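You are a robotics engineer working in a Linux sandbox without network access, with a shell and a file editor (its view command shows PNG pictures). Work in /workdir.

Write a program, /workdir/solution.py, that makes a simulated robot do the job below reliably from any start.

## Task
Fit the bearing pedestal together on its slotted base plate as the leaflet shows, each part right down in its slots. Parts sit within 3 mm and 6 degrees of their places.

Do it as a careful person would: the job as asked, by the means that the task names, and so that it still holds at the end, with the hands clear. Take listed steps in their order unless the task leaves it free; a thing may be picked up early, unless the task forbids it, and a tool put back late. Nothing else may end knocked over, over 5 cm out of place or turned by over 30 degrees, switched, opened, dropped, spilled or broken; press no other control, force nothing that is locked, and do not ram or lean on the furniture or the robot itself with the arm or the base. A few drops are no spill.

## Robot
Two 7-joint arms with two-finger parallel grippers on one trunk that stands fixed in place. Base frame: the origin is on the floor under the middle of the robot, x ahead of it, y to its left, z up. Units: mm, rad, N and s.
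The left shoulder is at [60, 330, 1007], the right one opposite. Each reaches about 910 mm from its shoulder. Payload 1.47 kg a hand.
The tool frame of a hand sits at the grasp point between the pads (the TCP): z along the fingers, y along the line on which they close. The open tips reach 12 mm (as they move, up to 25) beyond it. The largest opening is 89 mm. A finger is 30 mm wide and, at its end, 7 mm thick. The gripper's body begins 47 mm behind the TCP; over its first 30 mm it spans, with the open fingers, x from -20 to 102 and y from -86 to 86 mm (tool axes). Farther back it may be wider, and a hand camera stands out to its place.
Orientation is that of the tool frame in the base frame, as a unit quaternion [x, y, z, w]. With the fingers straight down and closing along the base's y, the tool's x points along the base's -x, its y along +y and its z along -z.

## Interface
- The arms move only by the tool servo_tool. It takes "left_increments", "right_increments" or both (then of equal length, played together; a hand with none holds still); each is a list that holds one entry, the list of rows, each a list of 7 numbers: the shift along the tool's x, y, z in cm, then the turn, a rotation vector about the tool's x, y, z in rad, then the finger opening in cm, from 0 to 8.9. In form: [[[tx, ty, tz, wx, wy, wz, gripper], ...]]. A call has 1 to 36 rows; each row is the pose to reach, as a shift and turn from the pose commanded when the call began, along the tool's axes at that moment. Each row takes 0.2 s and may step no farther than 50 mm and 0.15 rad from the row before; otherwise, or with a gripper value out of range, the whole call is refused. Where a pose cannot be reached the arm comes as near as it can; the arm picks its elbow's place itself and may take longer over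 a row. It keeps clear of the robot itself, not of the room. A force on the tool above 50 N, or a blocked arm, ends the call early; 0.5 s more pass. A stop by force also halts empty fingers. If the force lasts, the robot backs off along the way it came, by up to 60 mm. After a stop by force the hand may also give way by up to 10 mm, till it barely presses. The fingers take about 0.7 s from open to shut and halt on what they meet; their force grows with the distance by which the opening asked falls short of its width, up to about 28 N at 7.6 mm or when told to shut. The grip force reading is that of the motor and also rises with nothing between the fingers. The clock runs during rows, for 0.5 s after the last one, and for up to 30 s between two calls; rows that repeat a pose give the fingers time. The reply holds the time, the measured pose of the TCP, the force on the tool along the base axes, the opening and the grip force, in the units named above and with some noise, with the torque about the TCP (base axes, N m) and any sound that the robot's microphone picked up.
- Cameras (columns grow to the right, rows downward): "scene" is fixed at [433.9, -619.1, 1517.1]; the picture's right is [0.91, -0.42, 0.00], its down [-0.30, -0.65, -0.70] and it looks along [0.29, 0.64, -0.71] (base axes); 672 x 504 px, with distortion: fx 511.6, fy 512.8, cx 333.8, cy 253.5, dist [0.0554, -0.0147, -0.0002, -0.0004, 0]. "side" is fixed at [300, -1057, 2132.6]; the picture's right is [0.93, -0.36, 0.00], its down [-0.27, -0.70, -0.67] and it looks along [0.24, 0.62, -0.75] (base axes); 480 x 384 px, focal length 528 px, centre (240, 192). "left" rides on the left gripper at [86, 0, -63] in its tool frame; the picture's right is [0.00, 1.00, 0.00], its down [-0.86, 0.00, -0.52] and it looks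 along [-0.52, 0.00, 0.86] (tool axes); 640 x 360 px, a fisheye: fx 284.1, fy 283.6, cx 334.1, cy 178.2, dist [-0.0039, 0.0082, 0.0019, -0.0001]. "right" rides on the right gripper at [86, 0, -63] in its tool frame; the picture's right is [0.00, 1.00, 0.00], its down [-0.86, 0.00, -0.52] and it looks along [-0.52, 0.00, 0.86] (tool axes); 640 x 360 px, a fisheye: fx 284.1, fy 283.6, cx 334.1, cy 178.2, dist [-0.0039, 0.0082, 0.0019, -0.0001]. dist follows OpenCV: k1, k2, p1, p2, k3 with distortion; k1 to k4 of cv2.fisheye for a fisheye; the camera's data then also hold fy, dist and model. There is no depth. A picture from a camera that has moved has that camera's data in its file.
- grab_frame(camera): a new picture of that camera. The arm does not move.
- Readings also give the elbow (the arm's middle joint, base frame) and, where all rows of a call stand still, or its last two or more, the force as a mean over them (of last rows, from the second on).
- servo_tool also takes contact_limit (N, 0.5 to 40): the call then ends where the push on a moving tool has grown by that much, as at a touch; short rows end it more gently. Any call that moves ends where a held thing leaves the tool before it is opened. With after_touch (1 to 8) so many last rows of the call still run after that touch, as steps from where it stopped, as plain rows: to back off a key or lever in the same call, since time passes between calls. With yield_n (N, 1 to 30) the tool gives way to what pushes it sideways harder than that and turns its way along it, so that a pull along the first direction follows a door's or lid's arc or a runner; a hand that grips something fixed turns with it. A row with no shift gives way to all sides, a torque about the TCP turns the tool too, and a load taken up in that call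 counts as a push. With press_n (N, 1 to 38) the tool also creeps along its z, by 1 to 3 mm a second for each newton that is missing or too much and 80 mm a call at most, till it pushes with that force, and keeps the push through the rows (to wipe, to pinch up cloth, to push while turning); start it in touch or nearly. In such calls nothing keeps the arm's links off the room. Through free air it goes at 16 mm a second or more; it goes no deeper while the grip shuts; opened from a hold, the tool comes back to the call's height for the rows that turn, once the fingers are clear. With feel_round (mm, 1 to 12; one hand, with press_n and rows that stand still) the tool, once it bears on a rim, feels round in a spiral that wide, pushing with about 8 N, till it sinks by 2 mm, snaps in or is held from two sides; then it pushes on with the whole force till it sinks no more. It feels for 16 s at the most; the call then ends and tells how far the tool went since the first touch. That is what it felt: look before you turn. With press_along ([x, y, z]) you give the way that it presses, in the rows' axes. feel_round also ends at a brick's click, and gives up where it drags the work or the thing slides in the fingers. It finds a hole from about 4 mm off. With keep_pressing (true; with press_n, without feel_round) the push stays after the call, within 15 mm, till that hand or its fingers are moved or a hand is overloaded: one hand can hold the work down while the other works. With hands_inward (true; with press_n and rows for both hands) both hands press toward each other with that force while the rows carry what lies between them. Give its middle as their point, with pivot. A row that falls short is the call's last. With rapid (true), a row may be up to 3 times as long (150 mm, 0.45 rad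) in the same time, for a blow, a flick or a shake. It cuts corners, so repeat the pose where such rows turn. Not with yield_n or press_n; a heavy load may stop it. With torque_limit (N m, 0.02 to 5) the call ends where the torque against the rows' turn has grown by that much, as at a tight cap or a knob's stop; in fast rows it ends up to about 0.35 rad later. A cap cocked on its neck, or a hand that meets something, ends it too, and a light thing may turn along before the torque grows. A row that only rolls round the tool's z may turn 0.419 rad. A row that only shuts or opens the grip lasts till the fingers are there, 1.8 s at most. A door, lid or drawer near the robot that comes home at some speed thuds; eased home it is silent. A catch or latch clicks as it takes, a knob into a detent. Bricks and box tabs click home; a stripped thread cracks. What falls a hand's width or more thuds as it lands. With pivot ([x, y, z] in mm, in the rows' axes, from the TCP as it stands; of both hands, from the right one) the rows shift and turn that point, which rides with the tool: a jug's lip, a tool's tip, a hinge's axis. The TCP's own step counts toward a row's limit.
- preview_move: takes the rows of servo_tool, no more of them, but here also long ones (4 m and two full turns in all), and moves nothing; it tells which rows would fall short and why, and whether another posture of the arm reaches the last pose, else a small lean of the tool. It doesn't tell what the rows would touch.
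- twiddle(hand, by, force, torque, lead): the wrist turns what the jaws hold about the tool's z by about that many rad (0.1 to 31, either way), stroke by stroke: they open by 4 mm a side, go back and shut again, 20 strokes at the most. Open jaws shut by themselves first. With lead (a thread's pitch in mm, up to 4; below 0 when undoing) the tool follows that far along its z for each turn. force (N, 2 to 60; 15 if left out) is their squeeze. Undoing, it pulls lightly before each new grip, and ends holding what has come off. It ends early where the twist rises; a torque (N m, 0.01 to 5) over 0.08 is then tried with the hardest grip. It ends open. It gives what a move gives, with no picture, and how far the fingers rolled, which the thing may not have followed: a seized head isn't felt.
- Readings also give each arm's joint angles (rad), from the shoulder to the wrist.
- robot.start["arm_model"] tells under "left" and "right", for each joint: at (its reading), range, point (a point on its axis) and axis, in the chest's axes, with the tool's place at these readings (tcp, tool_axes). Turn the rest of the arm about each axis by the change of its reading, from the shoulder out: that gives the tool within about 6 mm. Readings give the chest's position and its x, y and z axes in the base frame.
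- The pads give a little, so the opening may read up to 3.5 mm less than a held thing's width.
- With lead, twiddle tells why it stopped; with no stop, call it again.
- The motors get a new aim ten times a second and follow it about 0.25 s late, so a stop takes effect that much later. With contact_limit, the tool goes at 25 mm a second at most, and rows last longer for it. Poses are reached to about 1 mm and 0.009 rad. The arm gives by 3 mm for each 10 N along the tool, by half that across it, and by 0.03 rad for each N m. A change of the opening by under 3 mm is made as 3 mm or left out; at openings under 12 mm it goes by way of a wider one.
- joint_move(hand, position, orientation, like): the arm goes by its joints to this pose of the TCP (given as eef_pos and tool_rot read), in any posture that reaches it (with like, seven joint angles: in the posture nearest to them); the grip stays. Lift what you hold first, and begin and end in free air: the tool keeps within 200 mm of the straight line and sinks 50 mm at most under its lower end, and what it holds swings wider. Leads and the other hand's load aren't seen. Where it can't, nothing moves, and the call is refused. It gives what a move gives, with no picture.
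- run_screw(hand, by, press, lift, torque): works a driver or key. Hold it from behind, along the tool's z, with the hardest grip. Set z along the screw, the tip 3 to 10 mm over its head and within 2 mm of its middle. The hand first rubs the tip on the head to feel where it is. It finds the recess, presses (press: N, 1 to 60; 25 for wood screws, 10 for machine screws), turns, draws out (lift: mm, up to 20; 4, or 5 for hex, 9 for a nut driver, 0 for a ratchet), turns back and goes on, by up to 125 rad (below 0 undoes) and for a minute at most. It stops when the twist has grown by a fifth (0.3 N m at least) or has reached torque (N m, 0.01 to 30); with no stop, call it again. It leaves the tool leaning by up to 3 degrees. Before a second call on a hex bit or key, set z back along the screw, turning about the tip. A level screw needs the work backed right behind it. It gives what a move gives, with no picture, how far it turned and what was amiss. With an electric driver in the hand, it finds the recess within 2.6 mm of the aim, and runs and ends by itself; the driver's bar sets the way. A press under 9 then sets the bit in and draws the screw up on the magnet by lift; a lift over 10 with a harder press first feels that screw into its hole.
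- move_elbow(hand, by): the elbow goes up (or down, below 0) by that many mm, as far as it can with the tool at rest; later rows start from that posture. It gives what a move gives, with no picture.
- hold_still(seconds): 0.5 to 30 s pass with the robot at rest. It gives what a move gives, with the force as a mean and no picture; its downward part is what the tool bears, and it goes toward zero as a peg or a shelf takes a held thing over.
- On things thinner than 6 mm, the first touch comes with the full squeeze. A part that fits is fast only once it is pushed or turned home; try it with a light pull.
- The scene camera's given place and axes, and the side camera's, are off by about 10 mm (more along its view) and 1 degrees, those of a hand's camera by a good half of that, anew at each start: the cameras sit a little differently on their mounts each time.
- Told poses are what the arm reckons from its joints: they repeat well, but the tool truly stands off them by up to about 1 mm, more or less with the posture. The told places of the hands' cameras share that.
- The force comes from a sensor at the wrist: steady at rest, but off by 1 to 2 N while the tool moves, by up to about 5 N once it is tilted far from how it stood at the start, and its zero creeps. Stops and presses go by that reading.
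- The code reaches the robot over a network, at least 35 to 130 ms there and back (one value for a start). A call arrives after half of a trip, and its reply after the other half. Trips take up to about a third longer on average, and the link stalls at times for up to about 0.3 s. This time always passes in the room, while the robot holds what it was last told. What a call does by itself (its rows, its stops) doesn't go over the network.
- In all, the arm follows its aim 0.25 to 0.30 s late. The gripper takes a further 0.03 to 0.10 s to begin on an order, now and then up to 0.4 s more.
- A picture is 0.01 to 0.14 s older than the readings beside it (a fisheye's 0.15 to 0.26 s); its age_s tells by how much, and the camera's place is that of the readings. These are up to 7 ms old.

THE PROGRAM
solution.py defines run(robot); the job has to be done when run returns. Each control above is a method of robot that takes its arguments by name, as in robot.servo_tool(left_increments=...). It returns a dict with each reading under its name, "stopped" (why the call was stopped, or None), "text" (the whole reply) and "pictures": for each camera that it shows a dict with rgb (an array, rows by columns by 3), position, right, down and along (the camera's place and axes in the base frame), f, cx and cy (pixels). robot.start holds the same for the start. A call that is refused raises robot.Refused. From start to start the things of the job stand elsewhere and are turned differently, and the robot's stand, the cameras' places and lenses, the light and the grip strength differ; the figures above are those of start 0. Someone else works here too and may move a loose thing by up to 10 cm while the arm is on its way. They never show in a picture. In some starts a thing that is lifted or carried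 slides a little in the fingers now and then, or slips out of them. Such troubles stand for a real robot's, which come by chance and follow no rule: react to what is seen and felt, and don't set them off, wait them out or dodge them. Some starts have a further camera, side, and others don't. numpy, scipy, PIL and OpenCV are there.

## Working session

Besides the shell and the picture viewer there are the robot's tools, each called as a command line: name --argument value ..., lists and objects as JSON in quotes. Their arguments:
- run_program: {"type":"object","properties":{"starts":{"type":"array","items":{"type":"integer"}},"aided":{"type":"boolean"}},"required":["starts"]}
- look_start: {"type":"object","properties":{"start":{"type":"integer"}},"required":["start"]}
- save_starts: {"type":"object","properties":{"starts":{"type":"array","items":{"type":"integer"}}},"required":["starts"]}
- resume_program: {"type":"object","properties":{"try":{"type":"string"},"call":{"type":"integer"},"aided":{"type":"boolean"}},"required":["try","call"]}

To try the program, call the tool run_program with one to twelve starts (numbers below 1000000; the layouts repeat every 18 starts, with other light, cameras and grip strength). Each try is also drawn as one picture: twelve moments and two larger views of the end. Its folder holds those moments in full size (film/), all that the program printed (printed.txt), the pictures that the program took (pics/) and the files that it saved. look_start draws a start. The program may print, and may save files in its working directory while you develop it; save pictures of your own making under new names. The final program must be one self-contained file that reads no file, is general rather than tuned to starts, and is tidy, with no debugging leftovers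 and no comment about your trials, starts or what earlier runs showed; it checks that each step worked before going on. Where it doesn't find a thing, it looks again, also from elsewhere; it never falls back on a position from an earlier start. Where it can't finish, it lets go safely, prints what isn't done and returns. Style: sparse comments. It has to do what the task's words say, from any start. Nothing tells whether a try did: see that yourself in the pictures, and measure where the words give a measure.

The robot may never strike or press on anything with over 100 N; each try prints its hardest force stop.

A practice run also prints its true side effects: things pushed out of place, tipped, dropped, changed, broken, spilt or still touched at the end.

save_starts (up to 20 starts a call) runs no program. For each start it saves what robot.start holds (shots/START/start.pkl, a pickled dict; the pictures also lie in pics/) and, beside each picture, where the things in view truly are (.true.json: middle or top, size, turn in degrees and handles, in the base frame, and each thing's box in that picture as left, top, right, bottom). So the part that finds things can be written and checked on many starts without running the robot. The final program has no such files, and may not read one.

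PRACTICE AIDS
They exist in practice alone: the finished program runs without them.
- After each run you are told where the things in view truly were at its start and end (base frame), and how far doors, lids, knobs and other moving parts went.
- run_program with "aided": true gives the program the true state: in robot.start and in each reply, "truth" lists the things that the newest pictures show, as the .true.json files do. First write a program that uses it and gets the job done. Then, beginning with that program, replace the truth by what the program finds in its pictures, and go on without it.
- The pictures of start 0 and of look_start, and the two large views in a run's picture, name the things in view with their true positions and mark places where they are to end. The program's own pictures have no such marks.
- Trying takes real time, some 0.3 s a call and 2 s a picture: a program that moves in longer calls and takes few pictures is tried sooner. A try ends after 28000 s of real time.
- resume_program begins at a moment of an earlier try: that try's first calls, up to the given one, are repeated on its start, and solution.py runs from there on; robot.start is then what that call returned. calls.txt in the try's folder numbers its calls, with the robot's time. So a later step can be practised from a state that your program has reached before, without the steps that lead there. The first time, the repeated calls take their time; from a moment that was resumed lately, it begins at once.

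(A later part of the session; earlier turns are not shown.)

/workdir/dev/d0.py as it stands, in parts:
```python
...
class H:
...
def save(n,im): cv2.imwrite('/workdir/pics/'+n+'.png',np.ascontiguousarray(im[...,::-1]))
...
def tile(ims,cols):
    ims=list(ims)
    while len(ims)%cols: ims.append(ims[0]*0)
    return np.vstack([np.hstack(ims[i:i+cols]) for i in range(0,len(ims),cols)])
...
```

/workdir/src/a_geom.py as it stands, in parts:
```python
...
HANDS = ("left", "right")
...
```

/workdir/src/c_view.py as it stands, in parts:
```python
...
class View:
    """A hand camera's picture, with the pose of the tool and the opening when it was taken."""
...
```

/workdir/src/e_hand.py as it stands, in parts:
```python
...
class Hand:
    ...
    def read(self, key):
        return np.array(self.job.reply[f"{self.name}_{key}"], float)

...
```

run_program --starts '[9,10,11,12,13,14,15,16,17]' --aided true

```text
start 9: the program ran to its end; ended at 76 s after 39 calls; force stops 0; side effects: none; picture: runs/008_start9/film.png
truly, at the start (base frame, mm): slotted base plate middle [688.0, 111.0, 744.0], turned -171.0 degrees; long web plate middle [803.0, 435.0, 788.0], turned -90.0 degrees; cross rib middle [703.0, -49.0, 784.0], turned 2.0 degrees; lifting lug middle [693.0, 515.0, 780.0], turned 0.0 degrees; round boss middle [608.0, 206.0, 752.0], turned 6.0 degrees; long web plate middle [753.0, 435.0, 788.0], turned -90.0 degrees; cross rib middle [705.0, -101.0, 784.0], turned 2.0 degrees; lifting lug middle [693.0, 465.0, 780.0], turned 0.0 degrees; round boss middle [870.0, 475.0, 752.0], turned 169.0 degrees; gusset middle [751.0, -159.0, 779.0], turned 2.0 degrees; gusset middle [753.0, -219.0, 779.0], turned 2.0 degrees; gusset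 middle [664.0, -162.0, 779.0], turned -178.0 degrees; gusset middle [666.0, -222.0, 779.0], turned -178.0 degrees; top plate middle [588.0, 344.0, 758.0], turned 80.0 degrees; plate rest middle [565.0, 424.0, 748.0], turned -80.0 degrees
truly, at the end (base frame, mm): slotted base plate middle [688.0, 111.0, 744.0], turned -171.0 degrees; long web plate middle [803.0, 435.0, 788.0], turned -90.0 degrees; cross rib middle [703.0, -49.0, 784.0], turned 2.0 degrees; lifting lug middle [693.0, 515.0, 780.0], turned 0.0 degrees; round boss middle [608.0, 206.0, 752.0], turned 6.0 degrees; long web plate middle [753.0, 435.0, 788.0], turned -90.0 degrees; cross rib middle [705.0, -101.0, 784.0], turned 2.0 degrees; lifting lug middle [693.0, 465.0, 780.0], turned 0.0 degrees; round boss middle [870.0, 475.0, 752.0], turned 169.0 degrees; gusset middle [751.0, -159.0, 779.0], turned 2.0 degrees; gusset middle [753.0, -219.0, 779.0], turned 2.0 degrees; gusset middle [664.0, -162.0, 779.0], turned -178.0 degrees; gusset middle [666.0, -222.0, 779.0], turned -178.0 degrees; top plate middle [588.0, 344.0, 758.0], turned 80.0 degrees; plate rest middle [565.0, 424.0, 748.0], turned -80.0 degrees
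12 views

start 10: the program ran to its end; ended at 72 s after 39 calls; force stops 0; side effects: none; picture: runs/008_start10/film.png
truly, at the start (base frame, mm): slotted base plate middle [732.0, 159.0, 744.0], turned -170.0 degrees; long web plate middle [822.0, 435.0, 788.0], turned -75.0 degrees; cross rib middle [654.0, -45.0, 784.0], turned 20.0 degrees; lifting lug middle [695.0, 484.0, 780.0], turned 15.0 degrees; round boss middle [503.0, 296.0, 752.0], turned -56.0 degrees; long web plate middle [774.0, 422.0, 788.0], turned -75.0 degrees; cross rib middle [671.0, -94.0, 784.0], turned 20.0 degrees; lifting lug middle [708.0, 435.0, 780.0], turned 15.0 degrees; round boss middle [709.0, 167.0, 760.0], turned 34.0 degrees; gusset middle [733.0, -135.0, 779.0], turned 20.0 degrees; gusset middle [753.0, -192.0, 779.0], turned 20.0 degrees; gusset middle [651.0, -165.0, 779.0], turned -160.0 degrees; gusset middle [671.0, -221.0, 779.0], turned -160.0 degrees; top plate middle [588.0, 487.0, 760.0], turned -82.0 degrees; plate rest middle [583.0, 419.0, 748.0], turned -100.0 degrees
truly, at the end (base frame, mm): slotted base plate middle [732.0, 159.0, 744.0], turned -170.0 degrees; long web plate middle [822.0, 435.0, 788.0], turned -75.0 degrees; cross rib middle [654.0, -45.0, 784.0], turned 20.0 degrees; lifting lug middle [695.0, 484.0, 780.0], turned 15.0 degrees; round boss middle [503.0, 296.0, 752.0], turned -56.0 degrees; long web plate middle [774.0, 422.0, 788.0], turned -75.0 degrees; cross rib middle [671.0, -94.0, 784.0], turned 20.0 degrees; lifting lug middle [708.0, 435.0, 780.0], turned 15.0 degrees; round boss middle [709.0, 167.0, 760.0], turned 34.0 degrees; gusset middle [733.0, -135.0, 779.0], turned 20.0 degrees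; gusset middle [753.0, -192.0, 779.0], turned 20.0 degrees; gusset middle [651.0, -165.0, 779.0], turned -160.0 degrees; gusset middle [671.0, -221.0, 779.0], turned -160.0 degrees; top plate middle [588.0, 487.0, 760.0], turned -82.0 degrees; plate rest middle [583.0, 419.0, 748.0], turned -100.0 degrees
left None [ 0.302  0.    -0.141  2.089 -0.087  0.688  0.216] [ 0.19 -0.   -0.03  2.09 -0.09  0.69  0.22]
12 views

start 11: the program ran to its end; ended at 88 s after 45 calls; force stops 0; side effects: none; picture: runs/008_start11/film.png
truly, at the start (base frame, mm): slotted base plate middle [561.0, 46.0, 744.0], turned -81.0 degrees; long web plate middle [717.0, 341.0, 788.0], turned -101.0 degrees; cross rib middle [510.0, -168.0, 784.0], turned 6.0 degrees; lifting lug middle [624.0, 440.0, 780.0], turned -11.0 degrees; round boss middle [708.0, 146.0, 752.0], turned -43.0 degrees; long web plate middle [668.0, 350.0, 788.0], turned -101.0 degrees; cross rib middle [516.0, -220.0, 784.0], turned 6.0 degrees; lifting lug middle [615.0, 390.0, 780.0], turned -11.0 degrees; round boss middle [714.0, -45.0, 752.0], turned -119.0 degrees; gusset middle [565.0, -275.0, 779.0], turned 6.0 degrees; gusset middle [572.0, -335.0, 779.0], turned 6.0 degrees; gusset middle [479.0, -284.0, 779.0], turned -174.0 degrees; gusset middle [485.0, -344.0, 779.0], turned -174.0 degrees; top plate middle [514.0, 131.0, 752.0], turned -25.0 degrees; plate rest middle [490.0, 315.0, 748.0], turned -90.0 degrees; small parts board middle [520.0, -260.0, 749.0], turned -84.0 degrees
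truly, at the end (base frame, mm): slotted base plate middle [561.0, 46.0, 744.0], turned -81.0 degrees; long web plate middle [717.0, 341.0, 788.0], turned -101.0 degrees; cross rib middle [510.0, -168.0, 784.0], turned 6.0 degrees; lifting lug middle [624.0, 440.0, 780.0], turned -11.0 degrees; round boss middle [708.0, 146.0, 752.0], turned -43.0 degrees; long web plate middle [668.0, 350.0, 788.0], turned -101.0 degrees; cross rib middle [516.0, -220.0, 784.0], turned 6.0 degrees; lifting lug middle [615.0, 390.0, 780.0], turned -11.0 degrees; round boss middle [714.0, -45.0, 752.0], turned -119.0 degrees; gusset middle [565.0, -275.0, 779.0], turned 6.0 degrees; gusset middle [572.0, -335.0, 779.0], turned 6.0 degrees; gusset middle [479.0, -284.0, 779.0], turned -174.0 degrees; gusset middle [485.0, -344.0, 779.0], turned -174.0 degrees; top plate middle [514.0, 131.0, 752.0], turned -25.0 degrees; plate rest middle [490.0, 315.0, 748.0], turned -90.0 degrees; small parts board middle [520.0, -260.0, 749.0], turned -84.0 degrees
right None [ 0.344  0.    -0.183  2.089 -0.093  0.691  0.223] [ 0.19 -0.   -0.03  2.09 -0.09  0.69  0.22]
14 views

start 12: the program ran to its end; ended at 85 s after 45 calls; force stops 0; side effects: none; picture: runs/008_start12/film.png
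truly, at the start (base frame, mm): slotted base plate middle [571.0, -11.0, 744.0], turned -17.0 degrees; long web plate middle [718.0, 290.0, 788.0], turned -76.0 degrees; cross rib middle [675.0, -231.0, 784.0], turned 8.0 degrees; lifting lug middle [592.0, 341.0, 780.0], turned 14.0 degrees; round boss middle [604.0, -75.0, 760.0], turned 84.0 degrees; long web plate middle [670.0, 278.0, 788.0], turned -76.0 degrees; cross rib middle [682.0, -282.0, 784.0], turned 8.0 degrees; lifting lug middle [604.0, 293.0, 780.0], turned 14.0 degrees; round boss middle [758.0, 22.0, 752.0], turned 81.0 degrees; gusset middle [733.0, -336.0, 779.0], turned 8.0 degrees; gusset middle [741.0, -395.0, 779.0], turned 8.0 degrees; gusset middle [647.0, -348.0, 779.0], turned -172.0 degrees; gusset middle [655.0, -407.0, 779.0], turned -172.0 degrees; top plate middle [468.0, 212.0, 760.0], turned -84.0 degrees; small parts board middle [688.0, -322.0, 749.0], turned -82.0 degrees; plate rest middle [484.0, 280.0, 748.0], turned -111.0 degrees
truly, at the end (base frame, mm): slotted base plate middle [571.0, -11.0, 744.0], turned -17.0 degrees; long web plate middle [718.0, 290.0, 788.0], turned -76.0 degrees; cross rib middle [675.0, -231.0, 784.0], turned 8.0 degrees; lifting lug middle [592.0, 341.0, 780.0], turned 14.0 degrees; round boss middle [604.0, -75.0, 760.0], turned 84.0 degrees; long web plate middle [670.0, 278.0, 788.0], turned -76.0 degrees; cross rib middle [682.0, -282.0, 784.0], turned 8.0 degrees; lifting lug middle [604.0, 293.0, 780.0], turned 14.0 degrees; round boss middle [758.0, 22.0, 752.0], turned 81.0 degrees; gusset middle [733.0, -336.0, 779.0], turned 8.0 degrees; gusset middle [741.0, -395.0, 779.0], turned 8.0 degrees; gusset middle [647.0, -348.0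, 779.0], turned -172.0 degrees; gusset middle [655.0, -407.0, 779.0], turned -172.0 degrees; top plate middle [468.0, 212.0, 760.0], turned -84.0 degrees; plate rest middle [484.0, 280.0, 748.0], turned -111.0 degrees
14 views

start 13: the program ran to its end; ended at 86 s after 45 calls; force stops 0; side effects: none; picture: runs/008_start13/film.png
truly, at the start (base frame, mm): slotted base plate middle [640.0, 100.0, 744.0], turned 3.0 degrees; long web plate middle [765.0, 345.0, 788.0], turned -90.0 degrees; cross rib middle [613.0, -43.0, 784.0], turned 11.0 degrees; lifting lug middle [654.0, 425.0, 780.0], turned 0.0 degrees; round boss middle [691.0, 201.0, 752.0], turned -96.0 degrees; long web plate middle [715.0, 345.0, 788.0], turned -90.0 degrees; cross rib middle [623.0, -94.0, 784.0], turned 11.0 degrees; lifting lug middle [655.0, 375.0, 780.0], turned 0.0 degrees; round boss middle [739.0, 170.0, 760.0], turned -98.0 degrees; gusset middle [677.0, -145.0, 779.0], turned 11.0 degrees; gusset middle [689.0, -204.0, 779.0], turned 11.0 degrees; gusset middle [592.0, -162.0, 779.0], turned -169.0 degrees; gusset middle [603.0, -220.0, 779.0], turned -169.0 degrees; top plate middle [517.0, 248.0, 755.0], turned -115.0 degrees; small parts board middle [631.0, -134.0, 749.0], turned -79.0 degrees
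truly, at the end (base frame, mm): slotted base plate middle [640.0, 100.0, 744.0], turned 3.0 degrees; long web plate middle [765.0, 345.0, 788.0], turned -90.0 degrees; cross rib middle [613.0, -43.0, 784.0], turned 11.0 degrees; lifting lug middle [654.0, 425.0, 780.0], turned 0.0 degrees; round boss middle [691.0, 201.0, 752.0], turned -96.0 degrees; long web plate middle [715.0, 345.0, 788.0], turned -90.0 degrees; cross rib middle [623.0, -94.0, 784.0], turned 11.0 degrees; lifting lug middle [655.0, 375.0, 780.0], turned 0.0 degrees; round boss middle [739.0, 170.0, 760.0], turned -98.0 degrees; gusset middle [677.0, -145.0, 779.0], turned 11.0 degrees; gusset middle [689.0, -204.0, 779.0], turned 11.0 degrees; gusset middle [592.0, -162.0, 779.0], turned -169.0 degrees; gusset middle [603.0, -220.0, 779.0], turned -169.0 degrees; top plate middle [517.0, 248.0, 755.0], turned -115.0 degrees; plate rest middle [560.0, 291.0, 748.0], turned -91.0 degrees
14 views

start 14: the program ran to its end; ended at 88 s after 45 calls; force stops 0; side effects: none; picture: runs/008_start14/film.png
truly, at the start (base frame, mm): slotted base plate middle [623.0, 42.0, 744.0], turned -156.0 degrees; long web plate middle [757.0, 350.0, 788.0], turned -100.0 degrees; cross rib middle [703.0, -129.0, 784.0], turned 1.0 degrees; lifting lug middle [663.0, 448.0, 780.0], turned -10.0 degrees; round boss middle [657.0, 62.0, 760.0], turned 119.0 degrees; long web plate middle [708.0, 359.0, 788.0], turned -100.0 degrees; cross rib middle [704.0, -181.0, 784.0], turned 1.0 degrees; lifting lug middle [654.0, 399.0, 780.0], turned -10.0 degrees; round boss middle [782.0, 97.0, 752.0], turned 136.0 degrees; gusset middle [748.0, -241.0, 779.0], turned 1.0 degrees;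 gusset middle [749.0, -301.0, 779.0], turned 1.0 degrees; gusset middle [661.0, -242.0, 779.0], turned -179.0 degrees; gusset middle [662.0, -302.0, 779.0], turned -179.0 degrees; top plate middle [547.0, 127.0, 750.0], turned 87.0 degrees; plate rest middle [540.0, 315.0, 748.0], turned -90.0 degrees; small parts board middle [704.0, -221.0, 749.0], turned -89.0 degrees
truly, at the end (base frame, mm): slotted base plate middle [623.0, 42.0, 744.0], turned -156.0 degrees; long web plate middle [757.0, 350.0, 788.0], turned -100.0 degrees; cross rib middle [703.0, -129.0, 784.0], turned 1.0 degrees; lifting lug middle [663.0, 448.0, 780.0], turned -10.0 degrees; round boss middle [657.0, 62.0, 760.0], turned 119.0 degrees; long web plate middle [708.0, 359.0, 788.0], turned -100.0 degrees; cross rib middle [704.0, -181.0, 784.0], turned 1.0 degrees; lifting lug middle [654.0, 399.0, 780.0], turned -10.0 degrees; round boss middle [782.0, 97.0, 752.0], turned 136.0 degrees; gusset middle [748.0, -241.0, 779.0], turned 1.0 degrees; gusset middle [749.0, -301.0, 779.0], turned 1.0 degrees; gusset middle [661.0, -242.0, 779.0], turned -179.0 degrees; gusset middle [662.0, -302.0, 779.0], turned -179.0 degrees; top plate middle [547.0, 127.0, 750.0], turned 87.0 degrees; plate rest middle [540.0, 315.0, 748.0], turned -90.0 degrees
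14 views

start 15: the program ran to its end; ended at 87 s after 45 calls; force stops 0; side effects: none; picture: runs/008_start15/film.png
truly, at the start (base frame, mm): slotted base plate middle [661.0, 14.0, 744.0], turned -23.0 degrees; long web plate middle [737.0, 292.0, 788.0], turned -92.0 degrees; cross rib middle [577.0, -181.0, 784.0], turned 18.0 degrees; lifting lug middle [630.0, 376.0, 780.0], turned -2.0 degrees; round boss middle [454.0, 195.0, 752.0], turned -61.0 degrees; long web plate middle [687.0, 294.0, 788.0], turned -92.0 degrees; cross rib middle [593.0, -231.0, 784.0], turned 18.0 degrees; lifting lug middle [628.0, 326.0, 780.0], turned -2.0 degrees; round boss middle [819.0, 404.0, 752.0], turned -145.0 degrees; gusset middle [654.0, -274.0, 779.0], turned 18.0 degrees; gusset middle [672.0, -331.0, 779.0], turned 18.0 degrees; gusset middle [571.0, -301.0, 779.0], turned -162.0 degrees; gusset middle [590.0, -358.0, 779.0], turned -162.0 degrees; top plate middle [462.0, 366.0, 760.0], turned 113.0 degrees; small parts board middle [606.0, -269.0, 749.0], turned -72.0 degrees; plate rest middle [499.0, 316.0, 748.0], turned -77.0 degrees
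truly, at the end (base frame, mm): slotted base plate middle [661.0, 14.0, 744.0], turned -23.0 degrees; long web plate middle [737.0, 292.0, 788.0], turned -92.0 degrees; cross rib middle [577.0, -181.0, 784.0], turned 18.0 degrees; lifting lug middle [630.0, 376.0, 780.0], turned -2.0 degrees; round boss middle [454.0, 195.0, 752.0], turned -61.0 degrees; long web plate middle [687.0, 294.0, 788.0], turned -92.0 degrees; cross rib middle [593.0, -231.0, 784.0], turned 18.0 degrees; lifting lug middle [628.0, 326.0, 780.0], turned -2.0 degrees; round boss middle [819.0, 404.0, 752.0], turned -145.0 degrees; gusset middle [654.0, -274.0, 779.0], turned 18.0 degrees; gusset middle [672.0, -331.0, 779.0], turned 18.0 degrees; gusset middle [571.0, -301.0, 779.0], turned -162.0 degrees; gusset middle [590.0, -358.0, 779.0], turned -162.0 degrees; top plate middle [462.0, 366.0, 760.0], turned 113.0 degrees; plate rest middle [499.0, 316.0, 748.0], turned -77.0 degrees; small parts board middle [606.0, -269.0, 749.0], turned -72.0 degrees
left None [ 0.311  0.    -0.145  2.087 -0.101  0.689  0.23 ] [ 0.19  0.   -0.03  2.09 -0.09  0.69  0.22]
right None [ 3.000e-01  2.000e-03 -1.340e-01  2.086e+00 -9.400e-02  6.930e-01
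  2.250e-01] [ 0.19  0.   -0.03  2.09 -0.09  0.69  0.22]
14 views

start 16: the program ran to its end; ended at 81 s after 45 calls; force stops 0; side effects: none; picture: runs/008_start16/film.png
truly, at the start (base frame, mm): slotted base plate middle [592.0, 36.0, 744.0], turned -83.0 degrees; long web plate middle [703.0, 320.0, 788.0], turned -99.0 degrees; cross rib middle [646.0, -152.0, 784.0], turned -6.0 degrees; lifting lug middle [607.0, 417.0, 780.0], turned -9.0 degrees; round boss middle [427.0, 42.0, 752.0], turned 9.0 degrees; long web plate middle [654.0, 328.0, 788.0], turned -99.0 degrees; cross rib middle [641.0, -204.0, 784.0], turned -6.0 degrees; lifting lug middle [599.0, 367.0, 780.0], turned -9.0 degrees; round boss middle [498.0, 35.0, 752.0], turned 159.0 degrees; gusset middle [678.0, -268.0, 779.0], turned -6.0 degrees; gusset middle [671.0, -328.0, 779.0], turned -6.0 degrees; gusset middle [591.0, -259.0, 779.0], turned 174.0 degrees; gusset middle [585.0, -318.0, 779.0], turned 174.0 degrees; top plate middle [430.0, 336.0, 754.0], turned -105.0 degrees; plate rest middle [489.0, 292.0, 748.0], turned -92.0 degrees; large parts board middle [646.0, 329.0, 749.0], turned -99.0 degrees
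truly, at the end (base frame, mm): slotted base plate middle [592.0, 36.0, 744.0], turned -83.0 degrees; long web plate middle [703.0, 320.0, 788.0], turned -99.0 degrees; cross rib middle [646.0, -152.0, 784.0], turned -6.0 degrees; lifting lug middle [607.0, 417.0, 780.0], turned -9.0 degrees; round boss middle [427.0, 42.0, 752.0], turned 9.0 degrees; long web plate middle [654.0, 328.0, 788.0], turned -99.0 degrees; cross rib middle [641.0, -204.0, 784.0], turned -6.0 degrees; lifting lug middle [599.0, 367.0, 780.0], turned -9.0 degrees; round boss middle [498.0, 35.0, 752.0], turned 159.0 degrees; gusset middle [678.0, -268.0, 779.0], turned -6.0 degrees; gusset middle [671.0, -328.0, 779.0], turned -6.0 degrees; gusset middle [591.0, -259.0, 779.0], turned 174.0 degrees; gusset middle [585.0, -318.0, 779.0], turned 174.0 degrees; top plate middle [430.0, 336.0, 754.0], turned -105.0 degrees; plate rest middle [489.0, 292.0, 748.0], turned -92.0 degrees; large parts board middle [646.0, 329.0, 749.0], turned -99.0 degrees
left None [ 0.302  0.    -0.138  2.089 -0.096  0.689  0.229] [ 0.19 -0.   -0.03  2.09 -0.09  0.69  0.22]
right None [ 0.293  0.    -0.131  2.087 -0.087  0.691  0.22 ] [ 0.19  0.   -0.03  2.09 -0.09  0.69  0.22]
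14 views

start 17: the program ran to its end; ended at 86 s after 45 calls; force stops 0; side effects: none; picture: runs/008_start17/film.png
truly, at the start (base frame, mm): slotted base plate middle [509.0, 54.0, 744.0], turned 13.0 degrees; long web plate middle [664.0, 386.0, 788.0], turned -100.0 degrees; cross rib middle [599.0, -150.0, 784.0], turned -25.0 degrees; lifting lug middle [570.0, 485.0, 780.0], turned -10.0 degrees; round boss middle [745.0, 360.0, 752.0], turned 149.0 degrees; long web plate middle [615.0, 395.0, 788.0], turned -100.0 degrees; cross rib middle [578.0, -197.0, 784.0], turned -25.0 degrees; lifting lug middle [561.0, 435.0, 780.0], turned -10.0 degrees; round boss middle [576.0, 234.0, 752.0], turned -136.0 degrees; gusset middle [592.0, -270.0, 779.0], turned -25.0 degrees; gusset middle [567.0, -325.0, 779.0], turned -25.0 degrees; gusset middle [513.0, -234.0, 779.0], turned 155.0 degrees; gusset middle [488.0, -288.0, 779.0], turned 155.0 degrees; top plate middle [403.0, 386.0, 754.0], turned -113.0 degrees; small parts board middle [561.0, -234.0, 749.0], turned -115.0 degrees; plate rest middle [425.0, 313.0, 748.0], turned -117.0 degrees
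truly, at the end (base frame, mm): slotted base plate middle [509.0, 54.0, 744.0], turned 13.0 degrees; long web plate middle [664.0, 386.0, 788.0], turned -100.0 degrees; cross rib middle [599.0, -150.0, 784.0], turned -25.0 degrees; lifting lug middle [570.0, 485.0, 780.0], turned -10.0 degrees; round boss middle [745.0, 360.0, 752.0], turned 149.0 degrees; long web plate middle [615.0, 395.0, 788.0], turned -100.0 degrees; cross rib middle [578.0, -197.0, 784.0], turned -25.0 degrees; lifting lug middle [561.0, 435.0, 780.0], turned -10.0 degrees; round boss middle [576.0, 234.0, 752.0], turned -136.0 degrees; gusset middle [592.0, -270.0, 779.0], turned -25.0 degrees; gusset middle [567.0, -325.0, 779.0], turned -25.0 degrees; gusset middle [513.0, -234.0, 779.0], turned 155.0 degrees; gusset middle [488.0, -288.0, 779.0], turned 155.0 degrees; top plate middle [403.0, 386.0, 754.0], turned -113.0 degrees; plate rest middle [425.0, 313.0, 748.0], turned -117.0 degrees; large parts board middle [607.0, 397.0, 749.0], turned -100.0 degrees
left None [ 0.339  0.    -0.176  2.089 -0.091  0.691  0.225] [ 0.19  0.   -0.03  2.09 -0.09  0.69  0.22]
14 views
```

View /workdir/start0/pics/000_scene.png

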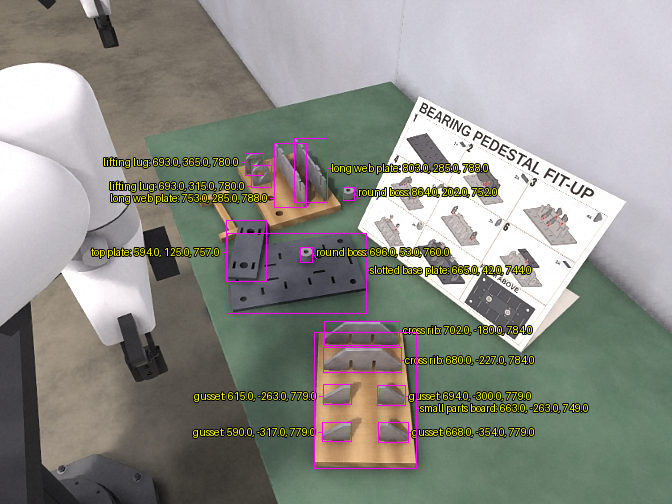

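```bash
cd /workdir && cat >> dev/d0.py <<'EOF'
def survey(k,hands=None):
    hands=hands or {h:H() for h in HANDS}
    out,truth=pickle.load(open(glob.glob(f'/workdir/runs/00[78]_start{k}/views.pkl')[0],'rb'))
    V=[]
    for tag,h,p,tcp,op,q in out:
        v=View(p,tcp,op,hands[h]); v.tag,v.name=tag,h; V.append(v)
    return V,truth,hands
EOF
python3 -c "
exec(open('dev/d0.py').read())
for k in (9,0):
    V,t,h=survey(k); save(f'sv{k}',tile([np.asarray(v.picture['rgb']) for v in V[:12]],3))
V,t,h=survey(9)
for x in t: print(x)
"
```

```text
{'name': 'slotted base plate', 'centre': [688.0, 111.0, 744.0], 'size': [260.0, 160.0, 8.0], 'yaw': -171.0, 'tilt': 0, 'foot_top_z': [740.0, 748.0]}
{'name': 'long web plate', 'centre': [803.0, 435.0, 788.0], 'size': [180.0, 5.0, 74.0], 'yaw': -90.0, 'tilt': 0, 'foot_top_z': [751.0, 825.0]}
{'name': 'cross rib', 'centre': [703.0, -49.0, 784.0], 'size': [130.0, 5.0, 67.0], 'yaw': 2.0, 'tilt': 0, 'foot_top_z': [751.0, 818.0]}
{'name': 'lifting lug', 'centre': [693.0, 515.0, 780.0], 'size': [44.0, 5.0, 59.0], 'yaw': 0.0, 'tilt': 0, 'foot_top_z': [751.0, 810.0]}
{'name': 'round boss', 'centre': [608.0, 206.0, 752.0], 'size': [26.0, 26.0, 25.0], 'yaw': 6.0, 'tilt': 90, 'foot_top_z': [735.0, 769.0]}
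{'name': 'long web plate', 'centre': [753.0, 435.0, 788.0], 'size': [180.0, 5.0, 74.0], 'yaw': -90.0, 'tilt': 0, 'foot_top_z': [751.0, 825.0]}
{'name': 'cross rib', 'centre': [705.0, -101.0, 784.0], 'size': [130.0, 5.0, 67.0], 'yaw': 2.0, 'tilt': 0, 'foot_top_z': [751.0, 818.0]}
{'name': 'lifting lug', 'centre': [693.0, 465.0, 780.0], 'size': [44.0, 5.0, 59.0], 'yaw': 0.0, 'tilt': 0, 'foot_top_z': [751.0, 810.0]}
{'name': 'round boss', 'centre': [870.0, 475.0, 752.0], 'size': [26.0, 26.0, 25.0], 'yaw': 169.0, 'tilt': 0, 'foot_top_z': [740.0, 765.0]}
{'name': 'gusset', 'centre': [751.0, -159.0, 779.0], 'size': [43.0, 5.0, 57.0], 'yaw': 2.0, 'tilt': 0, 'foot_top_z': [751.0, 808.0]}
{'name': 'gusset', 'centre': [753.0, -219.0, 779.0], 'size': [43.0, 5.0, 57.0], 'yaw': 2.0, 'tilt': 0, 'foot_top_z': [751.0, 808.0]}
{'name': 'gusset', 'centre': [664.0, -162.0, 779.0], 'size': [43.0, 5.0, 57.0], 'yaw': -178.0, 'tilt': 0, 'foot_top_z': [751.0, 808.0]}
{'name': 'gusset', 'centre': [666.0, -222.0, 779.0], 'size': [43.0, 5.0, 57.0], 'yaw': -178.0, 'tilt': 0, 'foot_top_z': [751.0, 808.0]}
{'name': 'top plate', 'centre': [588.0, 344.0, 758.0], 'size': [156.0, 58.0, 8.0], 'yaw': 80.0, 'tilt': 10, 'foot_top_z': [740.0, 777.0]}
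{'name': 'plate rest', 'centre': [565.0, 424.0, 748.0], 'size': [148.0, 70.0, 16.0], 'yaw': -80.0, 'tilt': 0, 'foot_top_z': [740.0, 756.0]}
{'name': 'large parts board', 'centre': [745.0, 435.0, 749.0], 'size': [230.0, 170.0, 18.0], 'yaw': -90.0, 'tilt': 0, 'foot_top_z': [740.0, 758.0]}
{'name': 'small parts board', 'centre': [707.0, -141.0, 749.0], 'size': [230.0, 150.0, 18.0], 'yaw': -88.0, 'tilt': 0, 'foot_top_z': [740.0, 758.0]}
{'name': 'leaflet', 'centre': [1011.0, 32.0, 873.0], 'size': [420.0, 193.0, 265.0], 'yaw': -95.0, 'tilt': 0, 'foot_top_z': [740.0, 1005.0]}
```

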